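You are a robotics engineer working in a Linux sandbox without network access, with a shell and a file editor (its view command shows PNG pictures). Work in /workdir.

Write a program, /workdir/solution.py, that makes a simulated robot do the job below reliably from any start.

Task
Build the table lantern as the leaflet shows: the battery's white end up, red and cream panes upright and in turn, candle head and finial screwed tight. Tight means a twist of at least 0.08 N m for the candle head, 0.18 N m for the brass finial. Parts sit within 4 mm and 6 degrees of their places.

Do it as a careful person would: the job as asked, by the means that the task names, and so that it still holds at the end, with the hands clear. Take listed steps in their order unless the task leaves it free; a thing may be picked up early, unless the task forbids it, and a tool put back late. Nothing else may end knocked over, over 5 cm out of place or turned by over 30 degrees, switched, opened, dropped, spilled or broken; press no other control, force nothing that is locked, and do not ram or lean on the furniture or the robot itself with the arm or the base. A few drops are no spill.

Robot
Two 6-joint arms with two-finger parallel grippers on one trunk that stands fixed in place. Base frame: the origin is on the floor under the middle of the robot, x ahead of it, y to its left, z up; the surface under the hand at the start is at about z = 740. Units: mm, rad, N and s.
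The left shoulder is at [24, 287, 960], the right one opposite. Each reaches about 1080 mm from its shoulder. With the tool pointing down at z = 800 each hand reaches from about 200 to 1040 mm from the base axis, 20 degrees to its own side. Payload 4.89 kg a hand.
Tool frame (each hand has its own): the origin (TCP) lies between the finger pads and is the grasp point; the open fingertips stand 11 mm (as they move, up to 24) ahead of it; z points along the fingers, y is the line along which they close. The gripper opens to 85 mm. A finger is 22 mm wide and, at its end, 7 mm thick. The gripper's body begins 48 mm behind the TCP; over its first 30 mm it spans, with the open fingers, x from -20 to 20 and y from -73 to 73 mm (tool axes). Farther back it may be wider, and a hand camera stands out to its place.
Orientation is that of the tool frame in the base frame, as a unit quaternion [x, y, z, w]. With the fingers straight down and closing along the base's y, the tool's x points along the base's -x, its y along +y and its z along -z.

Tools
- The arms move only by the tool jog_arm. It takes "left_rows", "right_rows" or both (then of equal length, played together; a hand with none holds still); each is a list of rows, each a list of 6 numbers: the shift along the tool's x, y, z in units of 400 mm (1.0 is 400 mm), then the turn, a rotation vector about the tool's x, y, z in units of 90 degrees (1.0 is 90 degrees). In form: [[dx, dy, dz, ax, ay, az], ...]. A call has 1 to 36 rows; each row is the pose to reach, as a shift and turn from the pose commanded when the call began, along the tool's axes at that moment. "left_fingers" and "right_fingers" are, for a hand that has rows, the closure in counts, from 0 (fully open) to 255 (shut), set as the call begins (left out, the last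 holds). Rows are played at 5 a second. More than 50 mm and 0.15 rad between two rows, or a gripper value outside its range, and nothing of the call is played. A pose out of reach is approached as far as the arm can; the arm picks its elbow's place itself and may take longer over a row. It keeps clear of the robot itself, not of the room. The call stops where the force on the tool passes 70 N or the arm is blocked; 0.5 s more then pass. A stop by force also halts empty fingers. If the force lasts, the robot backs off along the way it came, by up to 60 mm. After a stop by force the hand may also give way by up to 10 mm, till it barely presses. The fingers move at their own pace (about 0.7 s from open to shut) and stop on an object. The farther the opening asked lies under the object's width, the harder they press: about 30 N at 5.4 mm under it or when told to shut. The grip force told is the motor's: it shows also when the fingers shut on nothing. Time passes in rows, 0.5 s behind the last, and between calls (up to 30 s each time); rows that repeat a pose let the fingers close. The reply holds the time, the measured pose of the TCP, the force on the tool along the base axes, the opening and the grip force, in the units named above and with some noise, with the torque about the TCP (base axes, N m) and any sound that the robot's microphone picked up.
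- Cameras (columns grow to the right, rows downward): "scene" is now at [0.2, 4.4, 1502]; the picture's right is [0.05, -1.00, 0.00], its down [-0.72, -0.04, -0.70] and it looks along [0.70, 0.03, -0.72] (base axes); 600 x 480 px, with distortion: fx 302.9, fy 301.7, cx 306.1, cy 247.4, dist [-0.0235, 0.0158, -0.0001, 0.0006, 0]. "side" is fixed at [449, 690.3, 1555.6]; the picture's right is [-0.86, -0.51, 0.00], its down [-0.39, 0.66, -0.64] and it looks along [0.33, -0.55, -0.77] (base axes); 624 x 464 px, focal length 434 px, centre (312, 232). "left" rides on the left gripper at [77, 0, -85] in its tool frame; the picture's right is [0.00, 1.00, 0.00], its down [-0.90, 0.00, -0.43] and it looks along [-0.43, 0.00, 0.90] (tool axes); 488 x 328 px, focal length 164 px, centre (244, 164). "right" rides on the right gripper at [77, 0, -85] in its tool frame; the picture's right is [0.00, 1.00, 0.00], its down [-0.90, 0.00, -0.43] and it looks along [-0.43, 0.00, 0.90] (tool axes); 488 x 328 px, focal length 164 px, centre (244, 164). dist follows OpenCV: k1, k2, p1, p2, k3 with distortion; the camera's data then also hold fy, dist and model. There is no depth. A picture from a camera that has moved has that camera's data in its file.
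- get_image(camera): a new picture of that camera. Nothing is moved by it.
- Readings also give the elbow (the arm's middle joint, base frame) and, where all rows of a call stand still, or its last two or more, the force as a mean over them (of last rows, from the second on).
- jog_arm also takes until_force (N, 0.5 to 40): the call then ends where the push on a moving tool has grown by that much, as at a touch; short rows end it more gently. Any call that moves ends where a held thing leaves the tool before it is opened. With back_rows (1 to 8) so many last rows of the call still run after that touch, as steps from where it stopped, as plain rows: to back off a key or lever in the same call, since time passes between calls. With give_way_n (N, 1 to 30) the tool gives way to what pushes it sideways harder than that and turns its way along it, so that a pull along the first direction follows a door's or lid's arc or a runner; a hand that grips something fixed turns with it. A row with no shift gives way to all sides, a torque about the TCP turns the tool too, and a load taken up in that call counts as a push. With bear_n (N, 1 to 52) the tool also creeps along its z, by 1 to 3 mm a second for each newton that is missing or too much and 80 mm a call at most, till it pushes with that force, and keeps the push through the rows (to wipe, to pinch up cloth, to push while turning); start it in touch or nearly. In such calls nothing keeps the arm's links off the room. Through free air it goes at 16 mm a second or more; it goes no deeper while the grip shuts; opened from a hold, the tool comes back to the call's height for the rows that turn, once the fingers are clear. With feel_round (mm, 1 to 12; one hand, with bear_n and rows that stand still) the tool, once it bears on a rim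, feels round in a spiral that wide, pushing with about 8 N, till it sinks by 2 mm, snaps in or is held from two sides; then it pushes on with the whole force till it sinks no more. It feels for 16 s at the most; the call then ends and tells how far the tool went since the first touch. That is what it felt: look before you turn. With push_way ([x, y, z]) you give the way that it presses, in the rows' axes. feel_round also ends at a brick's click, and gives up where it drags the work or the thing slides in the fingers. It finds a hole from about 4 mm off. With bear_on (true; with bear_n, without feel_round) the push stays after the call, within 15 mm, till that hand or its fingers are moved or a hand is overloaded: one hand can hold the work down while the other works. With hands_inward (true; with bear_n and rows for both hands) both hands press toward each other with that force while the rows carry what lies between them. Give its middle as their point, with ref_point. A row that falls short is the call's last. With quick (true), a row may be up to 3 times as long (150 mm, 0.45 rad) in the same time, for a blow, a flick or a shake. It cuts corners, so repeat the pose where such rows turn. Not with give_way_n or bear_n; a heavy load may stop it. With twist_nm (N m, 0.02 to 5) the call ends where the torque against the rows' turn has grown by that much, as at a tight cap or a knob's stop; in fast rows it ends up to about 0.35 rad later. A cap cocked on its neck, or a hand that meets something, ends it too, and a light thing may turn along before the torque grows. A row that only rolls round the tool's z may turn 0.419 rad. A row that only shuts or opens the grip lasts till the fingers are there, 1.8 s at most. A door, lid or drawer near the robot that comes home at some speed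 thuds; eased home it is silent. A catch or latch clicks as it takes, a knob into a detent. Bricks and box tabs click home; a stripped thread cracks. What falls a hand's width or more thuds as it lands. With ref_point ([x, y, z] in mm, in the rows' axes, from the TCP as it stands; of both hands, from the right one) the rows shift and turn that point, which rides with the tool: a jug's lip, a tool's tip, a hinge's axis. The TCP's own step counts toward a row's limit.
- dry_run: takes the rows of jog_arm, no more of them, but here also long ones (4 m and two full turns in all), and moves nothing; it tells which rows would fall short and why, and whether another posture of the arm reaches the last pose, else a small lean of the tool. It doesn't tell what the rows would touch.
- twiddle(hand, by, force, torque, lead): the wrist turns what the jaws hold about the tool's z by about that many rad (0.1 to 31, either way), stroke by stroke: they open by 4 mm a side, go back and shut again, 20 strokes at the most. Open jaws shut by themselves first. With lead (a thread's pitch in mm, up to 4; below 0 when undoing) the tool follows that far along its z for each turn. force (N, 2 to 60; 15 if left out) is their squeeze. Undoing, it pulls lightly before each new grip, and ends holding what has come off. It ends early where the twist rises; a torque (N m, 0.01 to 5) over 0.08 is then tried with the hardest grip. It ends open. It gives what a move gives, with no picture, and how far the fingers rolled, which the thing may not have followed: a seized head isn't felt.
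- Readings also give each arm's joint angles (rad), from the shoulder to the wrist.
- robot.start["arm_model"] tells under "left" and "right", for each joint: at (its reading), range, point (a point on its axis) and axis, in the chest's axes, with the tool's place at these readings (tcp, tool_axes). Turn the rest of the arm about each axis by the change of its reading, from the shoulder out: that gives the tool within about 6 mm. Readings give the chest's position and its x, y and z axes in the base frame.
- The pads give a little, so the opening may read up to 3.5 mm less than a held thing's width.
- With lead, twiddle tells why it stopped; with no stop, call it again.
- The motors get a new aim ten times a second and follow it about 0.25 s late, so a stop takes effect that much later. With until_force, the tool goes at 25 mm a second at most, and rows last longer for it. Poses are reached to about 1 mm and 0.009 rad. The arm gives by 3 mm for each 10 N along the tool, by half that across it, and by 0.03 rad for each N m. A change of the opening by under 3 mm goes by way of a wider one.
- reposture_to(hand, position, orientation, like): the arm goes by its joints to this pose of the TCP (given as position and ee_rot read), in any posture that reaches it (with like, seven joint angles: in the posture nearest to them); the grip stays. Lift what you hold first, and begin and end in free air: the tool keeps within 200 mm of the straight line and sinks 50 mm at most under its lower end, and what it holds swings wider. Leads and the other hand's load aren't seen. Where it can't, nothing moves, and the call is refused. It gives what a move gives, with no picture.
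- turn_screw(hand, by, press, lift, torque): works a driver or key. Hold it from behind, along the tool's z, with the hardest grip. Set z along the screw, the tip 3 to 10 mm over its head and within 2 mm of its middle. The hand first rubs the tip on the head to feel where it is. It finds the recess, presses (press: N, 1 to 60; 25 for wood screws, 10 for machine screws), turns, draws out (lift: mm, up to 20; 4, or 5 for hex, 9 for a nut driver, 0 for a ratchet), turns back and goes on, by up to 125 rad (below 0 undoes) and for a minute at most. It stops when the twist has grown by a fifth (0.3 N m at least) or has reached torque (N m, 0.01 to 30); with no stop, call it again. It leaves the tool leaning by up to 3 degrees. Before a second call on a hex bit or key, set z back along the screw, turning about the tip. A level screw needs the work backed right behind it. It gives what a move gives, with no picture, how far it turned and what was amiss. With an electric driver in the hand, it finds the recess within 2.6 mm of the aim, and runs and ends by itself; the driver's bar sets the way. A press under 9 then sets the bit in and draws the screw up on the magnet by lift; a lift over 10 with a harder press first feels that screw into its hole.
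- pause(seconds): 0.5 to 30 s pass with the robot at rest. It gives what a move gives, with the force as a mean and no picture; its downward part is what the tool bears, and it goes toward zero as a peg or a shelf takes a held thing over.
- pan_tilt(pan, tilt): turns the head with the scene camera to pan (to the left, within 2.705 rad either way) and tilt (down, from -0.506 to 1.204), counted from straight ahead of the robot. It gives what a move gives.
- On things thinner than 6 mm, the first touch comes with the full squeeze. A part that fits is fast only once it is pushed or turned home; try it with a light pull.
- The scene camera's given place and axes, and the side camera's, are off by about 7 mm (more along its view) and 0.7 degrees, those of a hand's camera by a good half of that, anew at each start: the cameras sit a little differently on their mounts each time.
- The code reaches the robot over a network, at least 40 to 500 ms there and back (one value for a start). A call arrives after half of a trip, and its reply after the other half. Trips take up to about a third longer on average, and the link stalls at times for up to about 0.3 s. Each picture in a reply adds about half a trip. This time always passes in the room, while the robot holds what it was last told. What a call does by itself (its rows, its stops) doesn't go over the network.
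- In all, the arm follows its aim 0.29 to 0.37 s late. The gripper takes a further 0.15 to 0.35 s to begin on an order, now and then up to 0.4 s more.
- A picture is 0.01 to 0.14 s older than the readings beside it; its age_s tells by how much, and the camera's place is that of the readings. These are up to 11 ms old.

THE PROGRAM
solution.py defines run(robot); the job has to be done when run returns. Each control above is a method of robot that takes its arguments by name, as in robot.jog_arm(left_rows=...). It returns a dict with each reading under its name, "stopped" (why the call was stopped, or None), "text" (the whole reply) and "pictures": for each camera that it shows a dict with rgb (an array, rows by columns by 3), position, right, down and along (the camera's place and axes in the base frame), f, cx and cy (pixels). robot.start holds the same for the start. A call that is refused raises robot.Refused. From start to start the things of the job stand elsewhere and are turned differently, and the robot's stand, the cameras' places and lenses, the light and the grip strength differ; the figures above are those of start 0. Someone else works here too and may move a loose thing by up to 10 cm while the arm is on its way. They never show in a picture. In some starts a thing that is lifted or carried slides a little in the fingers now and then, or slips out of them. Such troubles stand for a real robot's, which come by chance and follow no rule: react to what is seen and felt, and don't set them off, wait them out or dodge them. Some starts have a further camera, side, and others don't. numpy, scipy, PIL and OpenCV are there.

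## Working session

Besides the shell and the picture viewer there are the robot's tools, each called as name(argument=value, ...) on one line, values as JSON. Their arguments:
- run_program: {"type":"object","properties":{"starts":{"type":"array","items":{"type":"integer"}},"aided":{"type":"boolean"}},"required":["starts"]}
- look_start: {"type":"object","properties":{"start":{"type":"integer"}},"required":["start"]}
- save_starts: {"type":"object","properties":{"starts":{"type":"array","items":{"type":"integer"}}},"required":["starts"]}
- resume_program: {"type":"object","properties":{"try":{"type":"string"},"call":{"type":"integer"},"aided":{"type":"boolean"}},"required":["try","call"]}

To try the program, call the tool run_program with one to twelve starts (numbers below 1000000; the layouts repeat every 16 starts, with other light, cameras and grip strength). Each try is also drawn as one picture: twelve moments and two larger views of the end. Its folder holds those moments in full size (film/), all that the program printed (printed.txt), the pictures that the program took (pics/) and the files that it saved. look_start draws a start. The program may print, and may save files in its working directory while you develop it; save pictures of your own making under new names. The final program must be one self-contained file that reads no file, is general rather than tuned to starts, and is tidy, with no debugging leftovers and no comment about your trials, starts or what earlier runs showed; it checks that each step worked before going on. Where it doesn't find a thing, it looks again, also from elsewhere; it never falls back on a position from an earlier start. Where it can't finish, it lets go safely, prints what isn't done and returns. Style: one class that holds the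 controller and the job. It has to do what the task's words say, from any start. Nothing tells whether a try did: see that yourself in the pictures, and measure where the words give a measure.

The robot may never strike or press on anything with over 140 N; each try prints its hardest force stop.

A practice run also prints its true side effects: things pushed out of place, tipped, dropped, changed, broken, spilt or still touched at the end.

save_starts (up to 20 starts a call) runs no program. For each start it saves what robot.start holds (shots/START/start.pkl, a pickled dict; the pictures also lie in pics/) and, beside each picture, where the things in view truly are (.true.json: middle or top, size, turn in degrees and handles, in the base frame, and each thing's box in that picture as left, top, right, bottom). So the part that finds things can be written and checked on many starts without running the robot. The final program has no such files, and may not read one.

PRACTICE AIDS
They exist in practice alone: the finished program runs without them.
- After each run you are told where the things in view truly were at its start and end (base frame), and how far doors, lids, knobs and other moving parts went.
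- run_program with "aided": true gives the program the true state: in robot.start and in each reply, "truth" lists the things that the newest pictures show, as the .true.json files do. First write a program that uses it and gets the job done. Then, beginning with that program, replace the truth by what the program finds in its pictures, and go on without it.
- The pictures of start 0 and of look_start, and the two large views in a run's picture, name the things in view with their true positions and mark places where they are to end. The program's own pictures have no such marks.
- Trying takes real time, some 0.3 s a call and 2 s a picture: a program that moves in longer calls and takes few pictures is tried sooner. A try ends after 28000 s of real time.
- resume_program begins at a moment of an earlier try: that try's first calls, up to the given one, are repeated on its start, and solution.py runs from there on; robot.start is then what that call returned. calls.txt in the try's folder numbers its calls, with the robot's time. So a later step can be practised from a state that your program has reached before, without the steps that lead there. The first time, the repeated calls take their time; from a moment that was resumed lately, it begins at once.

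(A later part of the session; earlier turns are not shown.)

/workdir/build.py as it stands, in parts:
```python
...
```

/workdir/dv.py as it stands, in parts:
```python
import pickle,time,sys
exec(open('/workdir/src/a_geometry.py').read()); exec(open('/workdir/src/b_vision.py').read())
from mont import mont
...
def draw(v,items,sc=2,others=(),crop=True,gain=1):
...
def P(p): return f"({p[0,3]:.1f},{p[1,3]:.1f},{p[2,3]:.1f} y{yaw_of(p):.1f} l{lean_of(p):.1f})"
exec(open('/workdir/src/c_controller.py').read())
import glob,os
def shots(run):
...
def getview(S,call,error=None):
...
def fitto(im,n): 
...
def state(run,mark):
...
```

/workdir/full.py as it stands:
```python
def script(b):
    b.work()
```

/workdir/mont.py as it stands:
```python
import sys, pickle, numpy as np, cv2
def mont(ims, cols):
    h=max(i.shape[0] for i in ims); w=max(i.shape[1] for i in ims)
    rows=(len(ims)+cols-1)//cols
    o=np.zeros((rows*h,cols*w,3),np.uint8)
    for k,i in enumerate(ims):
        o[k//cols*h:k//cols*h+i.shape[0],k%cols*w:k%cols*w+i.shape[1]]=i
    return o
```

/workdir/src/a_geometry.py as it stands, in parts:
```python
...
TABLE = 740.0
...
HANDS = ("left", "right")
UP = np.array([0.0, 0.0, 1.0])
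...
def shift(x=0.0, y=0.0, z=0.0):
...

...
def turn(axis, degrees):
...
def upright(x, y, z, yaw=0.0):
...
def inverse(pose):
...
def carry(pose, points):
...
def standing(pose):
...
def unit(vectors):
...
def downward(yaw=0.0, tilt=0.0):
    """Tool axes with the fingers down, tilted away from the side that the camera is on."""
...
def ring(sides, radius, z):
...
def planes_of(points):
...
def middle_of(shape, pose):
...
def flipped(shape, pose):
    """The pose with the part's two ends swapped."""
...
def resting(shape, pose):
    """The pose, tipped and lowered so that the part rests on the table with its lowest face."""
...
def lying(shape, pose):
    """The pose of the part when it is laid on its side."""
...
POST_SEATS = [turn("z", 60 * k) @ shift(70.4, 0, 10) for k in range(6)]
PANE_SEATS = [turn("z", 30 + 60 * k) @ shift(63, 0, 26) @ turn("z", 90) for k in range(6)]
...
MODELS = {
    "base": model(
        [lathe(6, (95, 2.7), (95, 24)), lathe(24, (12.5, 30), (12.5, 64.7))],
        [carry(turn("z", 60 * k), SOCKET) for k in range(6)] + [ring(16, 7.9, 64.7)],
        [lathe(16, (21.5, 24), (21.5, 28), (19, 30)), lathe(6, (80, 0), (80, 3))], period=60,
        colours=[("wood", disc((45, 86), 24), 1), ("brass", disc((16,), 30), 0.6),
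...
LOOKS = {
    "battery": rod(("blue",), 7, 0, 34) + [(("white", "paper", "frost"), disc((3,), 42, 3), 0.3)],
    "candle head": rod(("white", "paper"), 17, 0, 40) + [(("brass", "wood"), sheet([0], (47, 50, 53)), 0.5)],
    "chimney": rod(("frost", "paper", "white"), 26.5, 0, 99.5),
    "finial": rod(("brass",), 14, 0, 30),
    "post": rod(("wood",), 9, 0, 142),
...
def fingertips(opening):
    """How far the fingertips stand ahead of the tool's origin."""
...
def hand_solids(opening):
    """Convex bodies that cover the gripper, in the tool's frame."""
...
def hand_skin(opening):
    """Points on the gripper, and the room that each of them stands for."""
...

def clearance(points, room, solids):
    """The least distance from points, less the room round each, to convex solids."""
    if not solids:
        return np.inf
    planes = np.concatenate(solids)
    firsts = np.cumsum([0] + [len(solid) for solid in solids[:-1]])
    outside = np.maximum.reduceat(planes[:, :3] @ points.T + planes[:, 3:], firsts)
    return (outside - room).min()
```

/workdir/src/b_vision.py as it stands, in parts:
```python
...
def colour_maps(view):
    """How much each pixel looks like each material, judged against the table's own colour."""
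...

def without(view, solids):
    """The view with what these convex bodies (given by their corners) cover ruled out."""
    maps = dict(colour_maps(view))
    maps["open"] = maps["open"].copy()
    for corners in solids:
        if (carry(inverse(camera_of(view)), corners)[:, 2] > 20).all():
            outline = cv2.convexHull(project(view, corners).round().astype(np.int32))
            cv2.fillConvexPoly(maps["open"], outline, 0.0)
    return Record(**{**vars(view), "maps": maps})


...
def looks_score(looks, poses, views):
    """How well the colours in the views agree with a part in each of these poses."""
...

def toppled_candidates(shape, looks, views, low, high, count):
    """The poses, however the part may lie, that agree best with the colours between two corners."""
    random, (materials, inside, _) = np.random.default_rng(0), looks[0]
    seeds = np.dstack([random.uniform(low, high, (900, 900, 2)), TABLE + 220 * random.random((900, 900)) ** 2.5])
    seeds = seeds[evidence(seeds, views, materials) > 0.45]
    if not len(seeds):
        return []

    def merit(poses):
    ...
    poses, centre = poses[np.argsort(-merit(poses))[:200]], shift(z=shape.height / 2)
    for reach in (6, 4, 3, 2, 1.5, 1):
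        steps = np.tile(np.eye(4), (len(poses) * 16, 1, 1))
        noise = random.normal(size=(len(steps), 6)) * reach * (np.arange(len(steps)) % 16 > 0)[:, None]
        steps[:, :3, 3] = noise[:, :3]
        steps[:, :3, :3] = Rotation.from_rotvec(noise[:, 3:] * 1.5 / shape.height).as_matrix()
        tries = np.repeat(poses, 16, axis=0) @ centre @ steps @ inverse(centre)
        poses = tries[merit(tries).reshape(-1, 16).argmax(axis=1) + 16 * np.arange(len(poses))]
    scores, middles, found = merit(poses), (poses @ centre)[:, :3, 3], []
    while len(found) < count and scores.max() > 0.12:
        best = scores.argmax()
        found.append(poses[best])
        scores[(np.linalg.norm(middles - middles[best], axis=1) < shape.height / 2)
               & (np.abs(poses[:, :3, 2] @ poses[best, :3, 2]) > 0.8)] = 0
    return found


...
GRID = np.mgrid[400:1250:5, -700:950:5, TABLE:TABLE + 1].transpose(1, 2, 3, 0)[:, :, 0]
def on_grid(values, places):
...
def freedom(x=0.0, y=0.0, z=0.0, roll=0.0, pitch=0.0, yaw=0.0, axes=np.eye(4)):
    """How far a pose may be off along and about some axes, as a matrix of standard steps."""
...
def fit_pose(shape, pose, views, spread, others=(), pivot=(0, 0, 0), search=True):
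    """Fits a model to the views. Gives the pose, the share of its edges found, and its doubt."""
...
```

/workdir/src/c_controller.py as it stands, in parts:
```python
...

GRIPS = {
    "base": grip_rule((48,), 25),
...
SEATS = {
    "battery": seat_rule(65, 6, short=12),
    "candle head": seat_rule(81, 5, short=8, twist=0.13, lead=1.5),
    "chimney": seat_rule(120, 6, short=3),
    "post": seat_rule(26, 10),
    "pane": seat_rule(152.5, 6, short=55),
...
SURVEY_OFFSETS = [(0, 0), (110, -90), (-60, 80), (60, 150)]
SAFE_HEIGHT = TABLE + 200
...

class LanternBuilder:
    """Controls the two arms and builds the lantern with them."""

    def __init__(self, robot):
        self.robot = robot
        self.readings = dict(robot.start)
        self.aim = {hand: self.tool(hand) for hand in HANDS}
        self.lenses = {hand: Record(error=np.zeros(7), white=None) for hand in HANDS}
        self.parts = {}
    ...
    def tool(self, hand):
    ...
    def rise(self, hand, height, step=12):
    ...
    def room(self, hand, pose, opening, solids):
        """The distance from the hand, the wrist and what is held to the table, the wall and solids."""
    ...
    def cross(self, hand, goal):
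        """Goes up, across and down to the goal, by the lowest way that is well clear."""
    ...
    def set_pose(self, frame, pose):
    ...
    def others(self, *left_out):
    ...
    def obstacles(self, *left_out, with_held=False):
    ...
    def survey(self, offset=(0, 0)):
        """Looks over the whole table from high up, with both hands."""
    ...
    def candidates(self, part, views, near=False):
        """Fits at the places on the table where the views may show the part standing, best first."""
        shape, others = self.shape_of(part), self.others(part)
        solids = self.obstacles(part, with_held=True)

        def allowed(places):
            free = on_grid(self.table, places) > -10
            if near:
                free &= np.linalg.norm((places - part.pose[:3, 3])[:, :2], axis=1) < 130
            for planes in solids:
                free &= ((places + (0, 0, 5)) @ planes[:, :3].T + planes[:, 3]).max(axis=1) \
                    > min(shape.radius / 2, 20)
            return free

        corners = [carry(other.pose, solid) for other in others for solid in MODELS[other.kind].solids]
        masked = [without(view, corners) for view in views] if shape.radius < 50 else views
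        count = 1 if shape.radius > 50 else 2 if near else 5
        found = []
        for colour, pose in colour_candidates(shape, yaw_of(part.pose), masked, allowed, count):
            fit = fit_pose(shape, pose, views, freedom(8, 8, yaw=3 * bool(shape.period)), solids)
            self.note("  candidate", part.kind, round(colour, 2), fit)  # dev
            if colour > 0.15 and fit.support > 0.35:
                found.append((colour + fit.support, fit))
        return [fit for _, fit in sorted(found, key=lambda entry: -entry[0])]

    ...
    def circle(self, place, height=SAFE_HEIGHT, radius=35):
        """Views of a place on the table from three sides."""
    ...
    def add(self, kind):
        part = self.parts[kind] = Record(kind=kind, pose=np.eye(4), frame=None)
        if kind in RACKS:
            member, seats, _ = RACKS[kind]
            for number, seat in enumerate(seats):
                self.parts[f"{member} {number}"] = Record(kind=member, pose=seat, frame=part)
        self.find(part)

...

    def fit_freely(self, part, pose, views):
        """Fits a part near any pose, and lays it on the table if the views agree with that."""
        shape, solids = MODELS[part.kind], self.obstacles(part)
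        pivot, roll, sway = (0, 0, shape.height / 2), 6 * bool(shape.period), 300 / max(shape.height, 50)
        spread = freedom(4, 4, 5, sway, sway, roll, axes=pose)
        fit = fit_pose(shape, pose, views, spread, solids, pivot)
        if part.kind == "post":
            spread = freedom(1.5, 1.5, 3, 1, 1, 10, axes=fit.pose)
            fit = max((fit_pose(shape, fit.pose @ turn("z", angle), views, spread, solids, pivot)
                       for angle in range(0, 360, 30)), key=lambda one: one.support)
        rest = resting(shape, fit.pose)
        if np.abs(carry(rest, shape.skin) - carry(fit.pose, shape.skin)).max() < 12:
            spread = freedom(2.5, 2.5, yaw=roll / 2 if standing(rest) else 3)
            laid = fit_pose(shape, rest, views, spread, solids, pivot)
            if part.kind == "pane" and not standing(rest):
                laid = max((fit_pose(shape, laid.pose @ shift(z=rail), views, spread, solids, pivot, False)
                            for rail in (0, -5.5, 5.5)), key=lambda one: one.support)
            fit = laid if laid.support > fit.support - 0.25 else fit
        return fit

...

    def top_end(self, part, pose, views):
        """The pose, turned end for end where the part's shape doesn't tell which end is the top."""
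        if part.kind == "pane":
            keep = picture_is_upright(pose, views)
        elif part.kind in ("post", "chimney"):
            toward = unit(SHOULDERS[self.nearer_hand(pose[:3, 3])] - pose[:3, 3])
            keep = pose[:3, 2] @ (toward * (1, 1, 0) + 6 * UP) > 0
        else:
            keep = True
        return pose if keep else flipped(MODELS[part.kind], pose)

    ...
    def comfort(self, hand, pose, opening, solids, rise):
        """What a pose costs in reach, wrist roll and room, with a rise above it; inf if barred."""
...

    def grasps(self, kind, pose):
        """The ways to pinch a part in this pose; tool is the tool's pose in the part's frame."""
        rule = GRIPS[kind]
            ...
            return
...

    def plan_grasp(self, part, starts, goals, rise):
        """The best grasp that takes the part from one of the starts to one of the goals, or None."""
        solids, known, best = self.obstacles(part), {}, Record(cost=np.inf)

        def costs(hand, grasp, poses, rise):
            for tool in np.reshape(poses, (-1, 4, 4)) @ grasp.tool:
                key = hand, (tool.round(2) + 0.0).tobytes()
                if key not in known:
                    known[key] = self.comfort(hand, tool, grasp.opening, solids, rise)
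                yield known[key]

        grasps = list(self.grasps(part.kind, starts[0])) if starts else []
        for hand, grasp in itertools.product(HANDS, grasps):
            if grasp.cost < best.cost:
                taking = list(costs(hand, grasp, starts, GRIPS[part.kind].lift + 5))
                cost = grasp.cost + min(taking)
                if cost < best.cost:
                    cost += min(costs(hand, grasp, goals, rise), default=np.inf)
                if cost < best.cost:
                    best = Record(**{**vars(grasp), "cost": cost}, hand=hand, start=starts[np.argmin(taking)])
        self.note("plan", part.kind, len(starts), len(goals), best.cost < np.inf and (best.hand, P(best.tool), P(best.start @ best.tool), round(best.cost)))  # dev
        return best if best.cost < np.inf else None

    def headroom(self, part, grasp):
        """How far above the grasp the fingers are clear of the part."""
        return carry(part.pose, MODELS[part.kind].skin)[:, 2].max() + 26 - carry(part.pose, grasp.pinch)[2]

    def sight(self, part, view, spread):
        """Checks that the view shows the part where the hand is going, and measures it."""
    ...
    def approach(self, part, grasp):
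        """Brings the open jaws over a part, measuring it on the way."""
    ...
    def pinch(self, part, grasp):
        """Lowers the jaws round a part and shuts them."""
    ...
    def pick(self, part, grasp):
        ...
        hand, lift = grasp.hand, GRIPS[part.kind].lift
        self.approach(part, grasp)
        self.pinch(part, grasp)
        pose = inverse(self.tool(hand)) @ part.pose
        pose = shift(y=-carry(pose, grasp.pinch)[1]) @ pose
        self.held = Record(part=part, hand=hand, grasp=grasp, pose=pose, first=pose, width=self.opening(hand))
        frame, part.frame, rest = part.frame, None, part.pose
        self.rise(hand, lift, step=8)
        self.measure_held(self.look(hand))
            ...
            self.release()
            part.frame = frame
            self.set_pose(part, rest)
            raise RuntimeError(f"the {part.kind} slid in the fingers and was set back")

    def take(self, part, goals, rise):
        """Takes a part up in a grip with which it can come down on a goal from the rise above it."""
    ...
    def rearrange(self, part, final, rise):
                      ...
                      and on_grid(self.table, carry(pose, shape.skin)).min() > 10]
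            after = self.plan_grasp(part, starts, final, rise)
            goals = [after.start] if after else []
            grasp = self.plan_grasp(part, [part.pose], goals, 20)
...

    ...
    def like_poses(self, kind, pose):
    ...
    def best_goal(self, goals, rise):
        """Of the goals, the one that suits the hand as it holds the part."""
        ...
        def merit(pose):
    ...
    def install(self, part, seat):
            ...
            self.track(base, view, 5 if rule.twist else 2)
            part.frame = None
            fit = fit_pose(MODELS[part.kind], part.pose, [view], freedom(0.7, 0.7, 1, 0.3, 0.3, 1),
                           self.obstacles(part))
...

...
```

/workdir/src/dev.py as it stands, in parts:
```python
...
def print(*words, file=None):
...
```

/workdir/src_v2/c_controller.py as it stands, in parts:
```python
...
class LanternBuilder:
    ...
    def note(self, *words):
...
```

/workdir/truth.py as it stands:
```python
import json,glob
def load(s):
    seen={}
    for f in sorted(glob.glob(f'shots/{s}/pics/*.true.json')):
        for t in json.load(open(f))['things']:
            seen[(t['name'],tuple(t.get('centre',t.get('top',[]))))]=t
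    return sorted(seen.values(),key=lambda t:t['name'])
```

View /workdir/v/a.png

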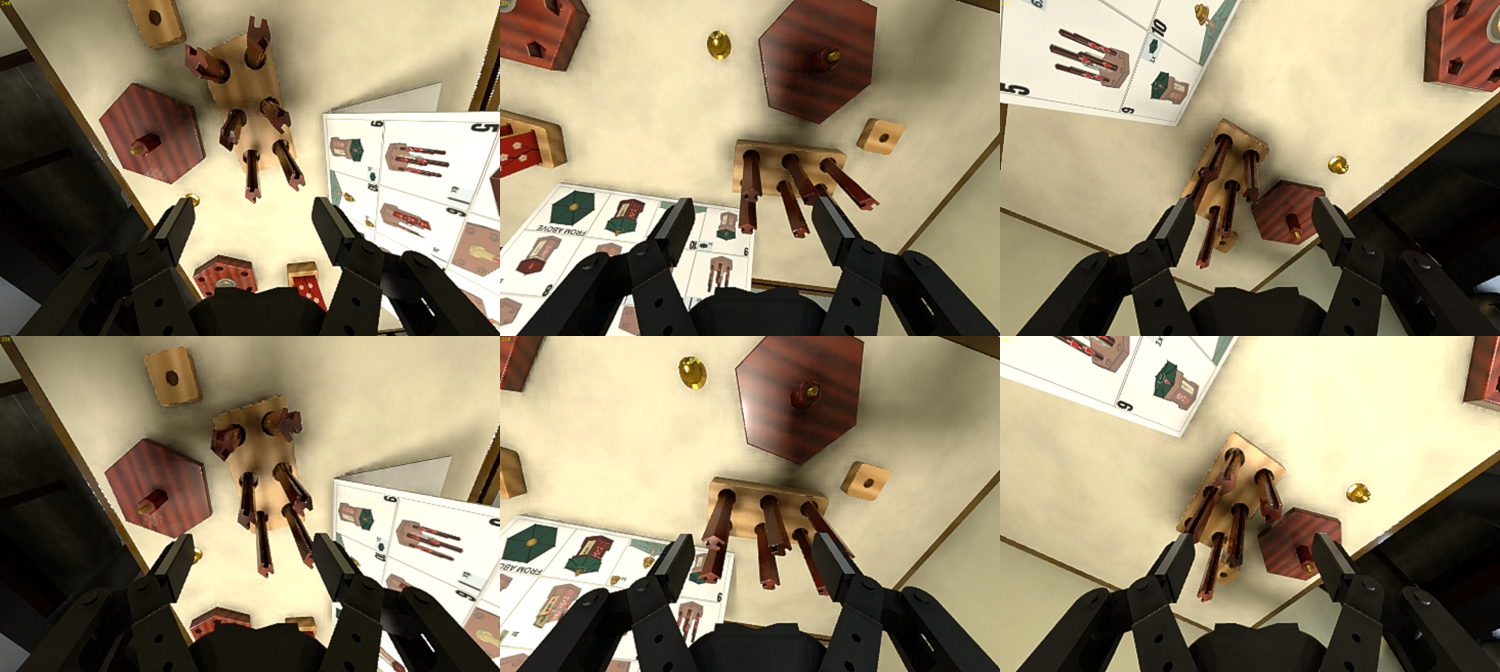

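```bash
cd /workdir; python3 - <<'EOF'
s=open('src/c_controller.py').read()
a=s.index("    def fit_freely("); b=s.index("    def top_end(")
s=s[:a]+'''    def fit_freely(self, part, pose, views, seated=False):
        """Fits a part near any pose, or near a seat in which it may lean."""
        shape, solids = MODELS[part.kind], self.obstacles(part)
        roll, sway = 6 * bool(shape.period), 300 / max(shape.height, 50)
        pivot = (0, 0, 0 if seated else shape.height / 2)
        spread = freedom(*((1.5, 1.5, 0.5) if seated else (4, 4, 5)), sway, sway, roll, axes=pose)
        fit = fit_pose(shape, pose, views, spread, solids, pivot)
        if part.kind == "post":
            spread = freedom(1.5, 1.5, 0.5 if seated else 3, 1, 1, 10, axes=fit.pose)
            fit = max((fit_pose(shape, fit.pose @ turn("z", angle), views, spread, solids, pivot)
                       for angle in range(0, 360, 30)), key=lambda one: one.support)
        return fit if seated else self.fit_resting(part, fit, views)

    def fit_resting(self, part, fit, views):
        """The fit, laid on the table if it nearly rests there and the views agree with that."""
        shape, solids = MODELS[part.kind], self.obstacles(part)
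        rest, pivot = resting(shape, fit.pose), (0, 0, shape.height / 2)
        if np.abs(carry(rest, shape.skin) - carry(fit.pose, shape.skin)).max() > 12:
            return fit
        spread = freedom(2.5, 2.5, yaw=3 * (bool(shape.period) or not standing(rest)))
        laid = fit_pose(shape, rest, views, spread, solids, pivot)
        if part.kind == "pane" and not standing(rest):
            laid = max((fit_pose(shape, laid.pose @ shift(z=rail), views, spread, solids, pivot, False)
                        for rail in (0, -5.5, 5.5)), key=lambda one: one.support)
        return laid if laid.support > fit.support - 0.25 * (buried(shape, rest, solids) < 0.05) else fit

    def loose_fits(self, part, views, seats, place, reach):
        """Fits of a part that may lie anyhow near a place or be in one of the seats, best first."""
        shape, looks, solids = MODELS[part.kind], LOOKS.get(part.kind), self.obstacles(part)
        slender = part.kind in ("post", "pane")
        guesses = [] if slender else [fit.pose for fit in self.candidates(part, views)[:2]]
        if looks:
            alike = [other for other in self.others(part) if MODELS[other.kind].height > 90
                     or any(colour in looks[0][0] for colour, _, _ in MODELS[other.kind].colours)]
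            masked = [without(view, alike) for view in views]
            top = GRID[self.table > 0][:, :2]
            low, high = (np.clip(place[:2] + way, top.min(axis=0), top.max(axis=0)) for way in (-reach, reach))
            guesses += toppled_candidates(shape, looks, masked, solids, low, high)
        if part.kind in ("battery", "candle head", "finial"):
            guesses += [flipped(shape, pose) for pose in guesses]
        fits = []
        for pose, seated in [(pose, False) for pose in guesses] + [(pose, True) for pose in seats]:
            fit = self.fit_freely(part, pose, views, seated)
            colour = looks_score(looks, fit.pose[None], masked)[0] if looks else 0.5
            fit.merit = (fit.support * fit.seen / (fit.seen + 15) + 0.7 * max(colour, 0)
                         + (0.1 if seated else -buried(shape, fit.pose, solids)))
            self.note("  loose", part.kind, fit, round(colour, 2), seated, round(fit.merit, 2))  # dev
            fits.append(fit)
        return sorted(fits, key=lambda fit: -fit.merit)

    def search(self, part, seats=()):
        """Finds a loose part, in whatever pose it has come to rest."""
        shape, seats = MODELS[part.kind], [*seats, part.origin.pose]
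        places, seen, offsets = [middle_of(shape, part.pose)], [], SURVEY_OFFSETS[:3]
        part.pose = np.eye(4)
        while len(seen) < 7 and (places or offsets):
            if places:
                seen.append(places.pop(0))
                views = self.circle(seen[-1], max(SAFE_HEIGHT, seen[-1][2] + shape.height / 2 + 40))
                fits = self.loose_fits(part, views, seats, seen[-1], 320)
                near = np.linalg.norm((middle_of(shape, fits[0].pose) - seen[-1])[:2]) < 70
                if near and fits[0].support > 0.55 and fits[0].merit > 0.7:
                    part.pose = self.top_end(part, fits[0].pose, views)
                    if np.linalg.norm((part.pose - part.origin.pose)[:3, 3]) < 8 and standing(part.pose):
                        part.frame = part.origin.frame
                    self.note("FOUND", part.kind, fits[0], P(part.pose), bool(part.frame))  # dev
                    return
            else:
                self.survey(offsets.pop(0))
                fits = self.loose_fits(part, self.overview, [], seen[0], 2000)
            for fit in fits[:2]:
                place = middle_of(shape, fit.pose)
                if fit.merit > 0.5 and all(np.linalg.norm((place - other)[:2]) > 60 for other in seen + places):
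                    places.append(place)
        raise LookupError(f"the {part.kind} was not found")

'''+s[b:]
s=s.replace('''        corners = [carry(other.pose, solid) for other in others for solid in MODELS[other.kind].solids]
        masked = [without(view, corners) for view in views] if shape.radius < 50 else views
''','''        masked = [without(view, others) for view in views] if shape.radius < 50 else views
''')
s=s.replace('''        frame, part.frame, rest = part.frame, None, part.pose
        self.rise(hand, lift, step=8)''','''        part.frame = None
        self.rise(hand, lift, step=8)''')
s=s.replace('''            part.frame = frame
            self.set_pose(part, rest)
''','''            part.frame = part.origin.frame
            self.set_pose(part, part.origin.pose)
''')
s=s.replace('''        self.approach(part, grasp)
        self.pinch(part, grasp)
''','''        self.approach(part, grasp)
        part.origin = Record(frame=part.frame, pose=part.pose)
        self.pinch(part, grasp)
''')
s=s.replace('''        part = self.parts[kind] = Record(kind=kind, pose=np.eye(4), frame=None)
''','''        part = self.parts[kind] = new_part(kind, np.eye(4), None)
''').replace('''Record(kind=member, pose=seat, frame=part)''','''new_part(member, seat, part)''')
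s=s.replace('''GRIPS = {''','''def new_part(kind, pose, frame):
    """A thing on the table. Its frame is the rack or base that it sits in, its origin where it was taken."""
    return Record(kind=kind, pose=pose, frame=frame, origin=Record(frame=frame, pose=pose))


GRIPS = {''',1)
open('src/c_controller.py','w').write(s)

v=open('src/b_vision.py').read()
v=v.replace('''def without(view, solids):
    """The view with what these convex bodies (given by their corners) cover ruled out."""
    maps = dict(colour_maps(view))
    maps["open"] = maps["open"].copy()
    for corners in solids:
''','''def without(view, parts):
    """The view with what these parts cover ruled out."""
    maps = dict(colour_maps(view))
    maps["open"] = maps["open"].copy()
    for corners in [carry(part.pose, solid) for part in parts for solid in MODELS[part.kind].solids]:
''')
v=v.replace("def toppled_candidates(shape, looks, views, low, high, count):","def toppled_candidates(shape, looks, views, solids, low, high):")
v=v.replace('''    scores, middles, found = merit(poses), (poses @ centre)[:, :3, 3], []
    while len(found) < count and''','''    scores = merit(poses) - [buried(shape, pose, solids) > 0.35 for pose in poses]
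    middles, found = (poses @ centre)[:, :3, 3], []
    while len(found) < 3 and''')
open('src/b_vision.py','w').write(v)
g=open('src/a_geometry.py').read()
g+='''

def buried(shape, pose, solids):
    """The share of a part's surface that would be well inside the solids at this pose."""
    points = carry(pose, shape.skin)
    return np.mean(np.any([(points @ planes[:, :3].T + planes[:, 3]).max(axis=1) < -3
                           for planes in solids], axis=0))
'''
open('src/a_geometry.py','w').write(g)
EOF
cat > t23.py <<'EOF'
# t23.py run mark part calls... : offline loose fits
from dv import *
b=state(sys.argv[1],sys.argv[2]); S=shots(sys.argv[1]); part=b.parts[sys.argv[3]]
views=[getview(S,int(c)) for c in sys.argv[4:]]
place=middle_of(MODELS[part.kind],part.pose); print('last',P(part.pose))
seats=[part.origin.pose] if hasattr(part,'origin') else [shift(z=746-part.pose[2,3])@part.pose]
part.pose=np.eye(4); t=time.time()
fits=b.loose_fits(part,views,seats,place,320); print(time.time()-t)
ims=[fitto(draw(v,[(part.kind,fits[0].pose)],3,b.obstacles(part),crop=False,gain=1.5),740) for v in views]
cv2.imwrite('v/a.png',mont(ims,2))
EOF
python3 t23.py 024_start20 'mishap 243' 'post 0' 248 250 252; grep -n "Record(kind" src/c_controller.py
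```

```text
last (813.4,435.4,780.7 y-174.3 l0.4)
  loose post (814.6,434.8,745.6 y-172.8 l0.3) s0.93 n161 0.28 False 0.89
  loose post (885.9,461.0,849.0 y-162.0 l136.5) s0.33 n175 0.2 False 0.28
  loose post (782.3,448.0,774.6 y-19.6 l97.5) s0.31 n163 0.13 False 0.01
  loose post (814.3,435.4,745.6 y-172.2 l0.2) s0.92 n155 0.29 True 1.14
17.263602018356323
20:    return Record(kind=kind, pose=pose, frame=frame, origin=Record(frame=frame, pose=pose))
892:            twisted = Record(kind="roof", pose=upper.pose)
```

```bash
cd /workdir; cat > t24.py <<'EOF'
# offline planning test for toppled parts
from dv import *
import copy
run=sys.argv[1]; rng=np.random.default_rng(int(sys.argv[2]))
cases=[('cal','battery',shift(z=32.5)),('battery','candle head',shift(z=54.3)),('candle head','chimney',shift(z=26)),('post 2','post 3',POST_SEATS[3]),('post 5','pane 2',PANE_SEATS[2]),('roof','finial',shift(z=206))]
for mark,name,seat in cases:
  res=[]
  for trial in range(8):
    b=state(run,mark); b.note=lambda *w:None; part=b.parts[name]; shape=MODELS[part.kind]; base=b.parts['base']
    home=part.pose[:3,3]; part.frame=None; solids=b.obstacles(part)
    while True:
        t=rng.uniform(); c=home*t+base.pose[:3,3]*(1-t)+rng.normal(size=3)*60
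        pose=lying(shape,upright(0,0,TABLE,rng.uniform(0,360))@turn('x',90))
        pose=shift(*(c-middle_of(shape,pose))[:2])@pose
        sk=carry(pose,shape.skin)
        if clearance(sk,0,solids)>0 and on_grid(b.table,sk).min()>0: break
    part.pose=pose; log=[]
    def pick(part,grasp): log.append(f"pick{grasp.hand[0]}{grasp.cost:.0f}"); b.held=Record(part=part,hand=grasp.hand,grasp=grasp,pose=inverse(grasp.tool))
    def put_down(goals):
        g=b.best_goal(goals,20); b.held.part.pose=g; b.held=None; log.append('stand' if standing(g) else 'lay')
    b.pick=pick; b.put_down=put_down; b.search=lambda p:None
    rule=SEATS[part.kind]; t0=time.time()
    try: b.take(part,b.like_poses(part.kind,base.pose@seat),rule.entry-seat[2,3]+12); ok='ok'
    except RuntimeError as e: ok='FAIL'
    print(name,middle_of(shape,pose)[:2].round(),'axis',pose[:2,2].round(1),'gap',round(clearance(sk,0,solids)),ok,log,round(time.time()-t0,1),flush=True)
EOF
timeout 500 python3 t24.py 024_start21 0
```

```text
battery [592. 249.] axis [-1.   0.1] gap 30 ok ['pickr47', 'stand', 'pickl26'] 20.7
battery [582. 208.] axis [0.8 0.6] gap 23 FAIL [] 65.3
battery [695. 386.] axis [0.6 0.8] gap 5 FAIL [] 63.2
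battery [642. 385.] axis [0. 1.] gap 24 ok ['pickl35', 'stand', 'pickl26'] 19.7
battery [713. 380.] axis [0.5 0.9] gap 16 FAIL [] 86.0
battery [659. 217.] axis [-1.   0.1] gap 15 FAIL [] 92.9
battery [650. 240.] axis [ 0.4 -0.9] gap 9 ok ['pickl55', 'stand', 'pickl26'] 20.8
battery [689. 275.] axis [1.  0.1] gap 6 ok ['pickl35', 'stand', 'pickl26'] 21.5
candle head [765. 191.] axis [-0.3  0.9] gap 39 ok ['pickl23', 'stand', 'pickl1'] 17.7
candle head [805. 144.] axis [-0.5 -0.8] gap 44 ok ['pickl54', 'stand', 'pickl1'] 20.7
```

```bash
cd /workdir; cat > t25.py <<'EOF'
from dv import *
import cProfile,pstats
b=state('024_start21','cal'); part=b.parts['battery']; shape=MODELS['battery']
for n,p in b.parts.items():
    if not p.frame: print(n,P(p.pose))
pose=lying(shape,upright(0,0,TABLE,np.degrees(np.arctan2(.6,.8))+90)@turn('x',90)); pose=shift(*(np.array([582,208,0])-middle_of(shape,pose))[:2])@pose; part.pose=pose; print(pose)
solids=b.obstacles(part); print(len(solids),sum(len(s) for s in solids),len(hand_skin(30)[0]))
for g in b.grasps('battery',pose):
    print(g.cost,P(pose@g.tool),[ (round(b.room(h,pose@g.tool,g.opening,solids),1), round(b.comfort(h,pose@g.tool,g.opening,solids,17),1)) for h in HANDS])
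t=time.time()
for k in range(20): b.room('left',pose@g.tool@shift(z=-100),30,solids)
print((time.time()-t)/20)
EOF
python3 t25.py
```

```text
base (640.4,110.2,740.0 y-17.8 l0.0)
leaflet (984.4,166.5,740.0 y-3.9 l0.0)
post rack (870.3,544.6,740.0 y3.6 l0.0)
pane rack (854.4,-30.3,740.0 y4.1 l0.0)
crown (693.7,502.6,740.0 y-25.2 l0.0)
roof (663.8,-98.7,740.0 y-5.9 l0.0)
block (725.4,652.9,740.0 y1.3 l0.0)
chimney (586.1,340.8,740.0 y-0.0 l0.0)
candle head (793.6,132.1,740.0 y-14.6 l0.0)
finial (643.7,290.9,740.0 y-0.0 l0.0)
battery (577.6,451.8,740.0 y-0.0 l0.0)
[[ -0.59   0.12   0.8  562.8 ]
 [  0.78  -0.16   0.6  193.6 ]
 [  0.2    0.98  -0.   746.87]
 [  0.     0.     0.     1.  ]]
51 550 3748
0.0 (590.8,214.6,764.2 y36.9 l180.0) [(np.float64(-0.5), inf), (np.float64(-0.5), inf)]
7.5 (588.2,212.7,766.4 y36.9 l165.0) [(np.float64(-0.6), inf), (np.float64(-0.6), inf)]
15.0 (585.8,210.8,766.7 y36.9 l150.0) [(np.float64(-0.6), inf), (np.float64(-0.6), inf)]
22.5 (583.7,209.3,765.2 y36.9 l135.0) [(np.float64(-0.5), inf), (np.float64(-0.5), inf)]
29.0 (582.3,208.2,762.5 y36.9 l122.0) [(np.float64(-24.1), inf), (np.float64(-24.1), inf)]
19.5 (593.4,216.5,766.4 y36.9 l165.0) [(np.float64(-0.8), inf), (np.float64(-0.8), inf)]
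27.0 (595.8,218.4,766.7 y36.9 l150.0) [(np.float64(-0.9), inf), (np.float64(-0.9), inf)]
34.5 (597.9,219.9,765.2 y36.9 l135.0) [(np.float64(-16.9), inf), (np.float64(-16.9), inf)]
41.0 (599.3,221.0,762.5 y36.9 l122.0) [(np.float64(-17.4), inf), (np.float64(-17.4), inf)]
0.0 (590.8,214.6,764.2 y-143.1 l180.0) [(np.float64(-0.5), inf), (np.float64(-0.5), inf)]
7.5 (593.4,216.5,766.4 y-143.1 l165.0) [(np.float64(-0.8), inf), (np.float64(-0.8), inf)]
15.0 (595.8,218.4,766.7 y-143.1 l150.0) [(np.float64(-0.9), inf), (np.float64(-0.9), inf)]
22.5 (597.9,219.9,765.2 y-143.1 l135.0) [(np.float64(-16.9), inf), (np.float64(-16.9), inf)]
29.0 (599.3,221.0,762.5 y-143.1 l122.0) [(np.float64(-24.1), inf), (np.float64(-24.1), inf)]
19.5 (588.2,212.7,766.4 y-143.1 l165.0) [(np.float64(-0.6), inf), (np.float64(-0.6), inf)]
27.0 (585.8,210.8,766.7 y-143.1 l150.0) [(np.float64(-0.6), inf), (np.float64(-0.6), inf)]
34.5 (583.7,209.3,765.2 y-143.1 l135.0) [(np.float64(-0.5), inf), (np.float64(-0.5), inf)]
41.0 (582.3,208.2,762.5 y-143.1 l122.0) [(np.float64(-5.3), inf), (np.float64(-5.3), inf)]
0.05148471593856811
```

```bash
cd /workdir; python3 - <<'EOF'
g=open('src/a_geometry.py').read()
a=g.index("def clearance("); 
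g=g[:a]+'''def distances(points, solids):
    """How far at least each point (columns) is outside each convex solid (rows)."""
    planes = np.concatenate(solids)
    firsts = np.cumsum([0] + [len(solid) for solid in solids[:-1]])
    return np.maximum.reduceat(planes[:, :3] @ points.T + planes[:, 3:], firsts)


def clearance(points, room, solids):
    """The least distance from points, less the room round each, to convex solids."""
    if not solids:
        return np.inf
    room, some = np.broadcast_to(room, len(points)), np.r_[0:len(points):len(points) // 200 + 1, -3:0]
    rough = (distances(points[some], solids) - room[some]).min(axis=1)
    near = [solid for solid, gap in zip(solids, rough) if gap < rough.min() + 25]
    return (distances(points, near) - room).min()


def buried(shape, pose, solids):
    """The share of a part's surface that would be well inside the solids at this pose."""
    return np.mean(distances(carry(pose, shape.skin), solids).min(axis=0) < -3)
'''
open('src/a_geometry.py','w').write(g)
s=open('src/c_controller.py').read()
a=s.index("    def grasps("); b=s.index("    def headroom(")
s=s[:a]+'''    def plan_grasp(self, part, starts, goals, rise):
        """The best grasp that takes the part from one of the starts to one of the goals, or None."""
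        solids, known, best = self.obstacles(part), {}, Record(cost=np.inf)

        def cheapest(hand, grasp, poses, rise):
            options = [(np.inf, None)]
            for pose in poses:
                key = hand, grasp.opening, ((pose @ grasp.tool).round(2) + 0.0).tobytes()
                if key not in known:
                    known[key] = self.comfort(hand, pose @ grasp.tool, grasp.opening, solids, rise)
                options.append((known[key], pose))
                if known[key] < 3 and len(poses) > 30:
                    break
            return min(options, key=lambda option: option[0])

        grasps = standing_grasps(part.kind) if standing(starts[0]) else toppled_grasps(part.kind, starts[0])
        for grasp, hand in itertools.product(sorted(grasps, key=lambda one: one.cost), HANDS):
            if grasp.cost < best.cost:
                cost, start = cheapest(hand, grasp, starts, GRIPS[part.kind].lift + 5)
                cost += grasp.cost
                if cost < best.cost:
                    cost += cheapest(hand, grasp, goals, rise)[0]
                if cost < best.cost:
                    best = Record(**{**vars(grasp), "cost": cost}, hand=hand, start=start)
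        self.note("plan", part.kind, len(starts), len(goals), best.cost < np.inf and (best.hand, P(best.tool), P(best.start @ best.tool), round(best.cost)))  # dev
        return best if best.cost < np.inf else None

'''+s[b:]
s=s.replace('''class LanternBuilder:''','''def standing_grasps(kind):
    """The ways to pinch a part that stands; tool is the tool's pose in the part's frame."""
    rule = GRIPS[kind]
    for height, tilt, yaw in itertools.product(rule.heights, rule.tilts, rule.yaws):
        cost = tilt + 2.5 * (height - rule.heights[0]) + 8 * (kind == "post" and yaw % 180 != 90)
        tool = shift(z=height) @ downward(yaw, tilt) @ shift(z=12 - fingertips(rule.width))
        yield Record(tool=tool, pinch=UP * height, width=rule.width, slack=3,
                     opening=rule.width + rule.spare, cost=cost)


def toppled_grasps(kind, pose):
    """The ways to pinch a part that lies in this pose: slanted near its top, or straight anywhere."""
    (top, width, spare), shape = GRIPS[kind].toppled, MODELS[kind]
    across = pose[:3, 0] if kind == "pane" else unit(np.cross(UP, pose[:3, 2]))
    ways = ring(12, 1, 0) @ pose[:3, :3].T if kind != "pane" and pose[2, 2] < -0.9 else (across, -across)
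    pinches = [(top, tilt) for tilt in (0, 15, 30, 45, 58, -15, -30, -45, -58)]
    pinches += [(height, tilt) for height in (0.6 * top, 0.2 * top) for tilt in (0, 30, -30)]
    for way, (height, tilt), opening in itertools.product(ways, pinches, (width + spare, width + 7)):
        tool, down = shift(*carry(pose, UP * height)), unit(way * way[2] - UP)
        tool[:3, :3] = np.c_[np.cross(way, down), way, down]
        tool = tool @ turn("y", -tilt) @ shift(z=12 - fingertips(width))
        lowest = carry(tool, np.concatenate(hand_solids(width)[:2]))[:, 2].min()
        tool = inverse(pose) @ shift(z=max(0.0, TABLE - 0.3 - lowest)) @ tool
        palm = [planes_of(solid) for solid in hand_solids(width)[6:]]
        if clearance(carry(inverse(tool), shape.skin), 0, palm) > 2:
            cost = 0.5 * abs(tilt) + 12 * (tilt < 0) + 25 * (height != top) + 25 * (opening < width + spare)
            yield Record(tool=tool, pinch=UP * height, width=width, slack=10, opening=opening, cost=cost)


class LanternBuilder:''')
s=s.replace('''            after = self.plan_grasp(part, starts, final, rise)
''','''            after = starts and self.plan_grasp(part, starts, final, rise)
''')
open('src/c_controller.py','w').write(s)
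EOF
python3 t25.py 2>&1 | tail -3; export OMP_NUM_THREADS=1 OPENBLAS_NUM_THREADS=1; timeout 550 python3 t24.py 024_start21 0
```

```text
    for g in b.grasps('battery',pose):
             ^^^^^^^^
AttributeError: 'LanternBuilder' object has no attribute 'grasps'
battery [592. 249.] axis [-1.   0.1] gap 30 ok ['pickr47', 'stand', 'pickl26'] 3.4
battery [582. 208.] axis [0.8 0.6] gap 23 ok ['pickl78', 'stand', 'pickl26'] 3.8
battery [695. 386.] axis [0.6 0.8] gap 5 ok ['pickl86', 'stand', 'pickl26'] 4.0
battery [642. 385.] axis [0. 1.] gap 24 ok ['pickl37', 'stand', 'pickl26'] 2.8
battery [713. 380.] axis [0.5 0.9] gap 16 ok ['pickl81', 'stand', 'pickl26'] 4.7
battery [659. 217.] axis [-1.   0.1] gap 15 ok ['pickl87', 'lay', 'pickl17', 'stand', 'pickl26'] 6.4
battery [650. 240.] axis [ 0.4 -0.9] gap 9 ok ['pickl56', 'stand', 'pickl26'] 3.8
battery [689. 275.] axis [1.  0.1] gap 6 ok ['pickl37', 'stand', 'pickl26'] 3.8
candle head [765. 191.] axis [-0.3  0.9] gap 39 ok ['pickl23', 'stand', 'pickl1'] 2.7
candle head [805. 144.] axis [-0.5 -0.8] gap 44 ok ['pickl54', 'stand', 'pickl1'] 4.0
candle head [761. 101.] axis [-1.   0.3] gap 6 ok ['pickl39', 'lay', 'pickl17', 'stand', 'pickl1'] 6.1
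candle head [784.  42.] axis [0.7 0.7] gap 2 ok ['pickl71', 'lay', 'pickl18', 'stand', 'pickl1'] 7.6
candle head [791. 113.] axis [0.8 0.6] gap 20 ok ['pickl57', 'stand', 'pickl1'] 2.5
candle head [848. 196.] axis [-0.9 -0.4] gap 93 ok ['pickl46', 'stand', 'pickl1'] 3.6
candle head [780. 116.] axis [-0.8 -0.6] gap 26 ok ['pickl47', 'stand', 'pickl1'] 2.8
candle head [834. 134.] axis [0.2 1. ] gap 23 ok ['pickl19', 'stand', 'pickl1'] 2.2
chimney [579. 355.] axis [ 0.4 -0.9] gap 20 ok ['pickl12', 'stand', 'pickl0'] 2.3
chimney [573. 348.] axis [-0.  1.] gap 27 ok ['pickl12', 'stand', 'pickl0'] 2.1
chimney [698. 248.] axis [-1.  -0.1] gap 10 ok ['pickl41', 'stand', 'pickl0'] 3.9
chimney [651. 347.] axis [-0.9 -0.4] gap 10 ok ['pickl62', 'stand', 'pickl0'] 3.8
chimney [601. 373.] axis [0.8 0.5] gap 22 ok ['pickl13', 'stand', 'pickl0'] 1.5
chimney [719. 217.] axis [-0.9  0.5] gap 19 ok ['pickl49', 'stand', 'pickl0'] 1.5
chimney [689. 234.] axis [-0.7  0.7] gap 4 ok ['pickl16', 'stand', 'pickl0'] 1.5
chimney [581. 242.] axis [-0.  1.] gap 1 ok ['pickl37', 'stand', 'pickl0'] 2.1
post 3 [749. 347.] axis [-1.   0.2] gap 38 ok ['pickl9', 'stand', 'pickl4'] 1.2
post 3 [742. 313.] axis [-0.7 -0.7] gap 20 ok ['pickl49', 'stand', 'pickl3'] 2.1
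post 3 [718. 313.] axis [ 0.8 -0.6] gap 29 ok ['pickl13', 'stand', 'pickl4'] 1.4
post 3 [823. 262.] axis [0.3 0.9] gap 70 ok ['pickl12', 'stand', 'pickl4'] 1.0
post 3 [809. 231.] axis [0.7 0.7] gap 38 ok ['pickl13', 'stand', 'pickl4'] 1.1
post 3 [901. 384.] axis [-1.  -0.3] gap 24 ok ['pickl10', 'stand', 'pickl4'] 0.9
post 3 [796. 390.] axis [-0.4 -0.9] gap 4 ok ['pickl11', 'stand', 'pickl4'] 1.0
post 3 [756. 262.] axis [0.1 1. ] gap 32 ok ['pickl12', 'stand', 'pickl4'] 1.3
pane 2 [808. 183.] axis [-1.   0.2] gap 19 ok ['pickl47', 'lay', 'pickl46'] 7.0
pane 2 [800. 181.] axis [ 0.6 -0.8] gap 20 ok ['pickl18', 'lay', 'pickl46'] 7.5
pane 2 [745. 209.] axis [ 0.5 -0.9] gap 11 ok ['pickl87'] 0.9
pane 2 [767.  21.] axis [-0.  1.] gap 3 FAIL [] 9.6
pane 2 [704. 233.] axis [ 0.7 -0.7] gap 3 ok ['pickl64', 'lay', 'pickl46'] 7.2
pane 2 [882. 146.] axis [-0.9 -0.3] gap 22 ok ['pickl36', 'lay', 'pickl46'] 6.4
pane 2 [792. 108.] axis [1.  0.2] gap 5 FAIL [] 6.6
pane 2 [837. 152.] axis [ 0.7 -0.8] gap 8 ok ['pickl35', 'lay', 'pickl46'] 6.4
finial [623. 226.] axis [0.9 0.5] gap 1 FAIL [] 14.6
finial [597. 216.] axis [-0.6  0.8] gap 5 FAIL [] 17.5
finial [771. 124.] axis [0.2 1. ] gap 11 ok ['pickl68', 'stand', 'pickl14'] 3.3
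finial [594.  26.] axis [-0.4  0.9] gap 1 FAIL [] 19.3
finial [557. 238.] axis [0.1 1. ] gap 15 ok ['pickl49', 'stand', 'pickl14'] 3.1
finial [591.  24.] axis [0.7 0.7] gap 1 FAIL [] 18.4
finial [594. 349.] axis [-0.3 -1. ] gap 93 ok ['pickl61', 'stand', 'pickl14'] 5.9
finial [654. 221.] axis [-1.   0.1] gap 8 FAIL [] 25.3
```

```bash
cd /workdir; python3 build.py full.py
```

```text
(no output)
```

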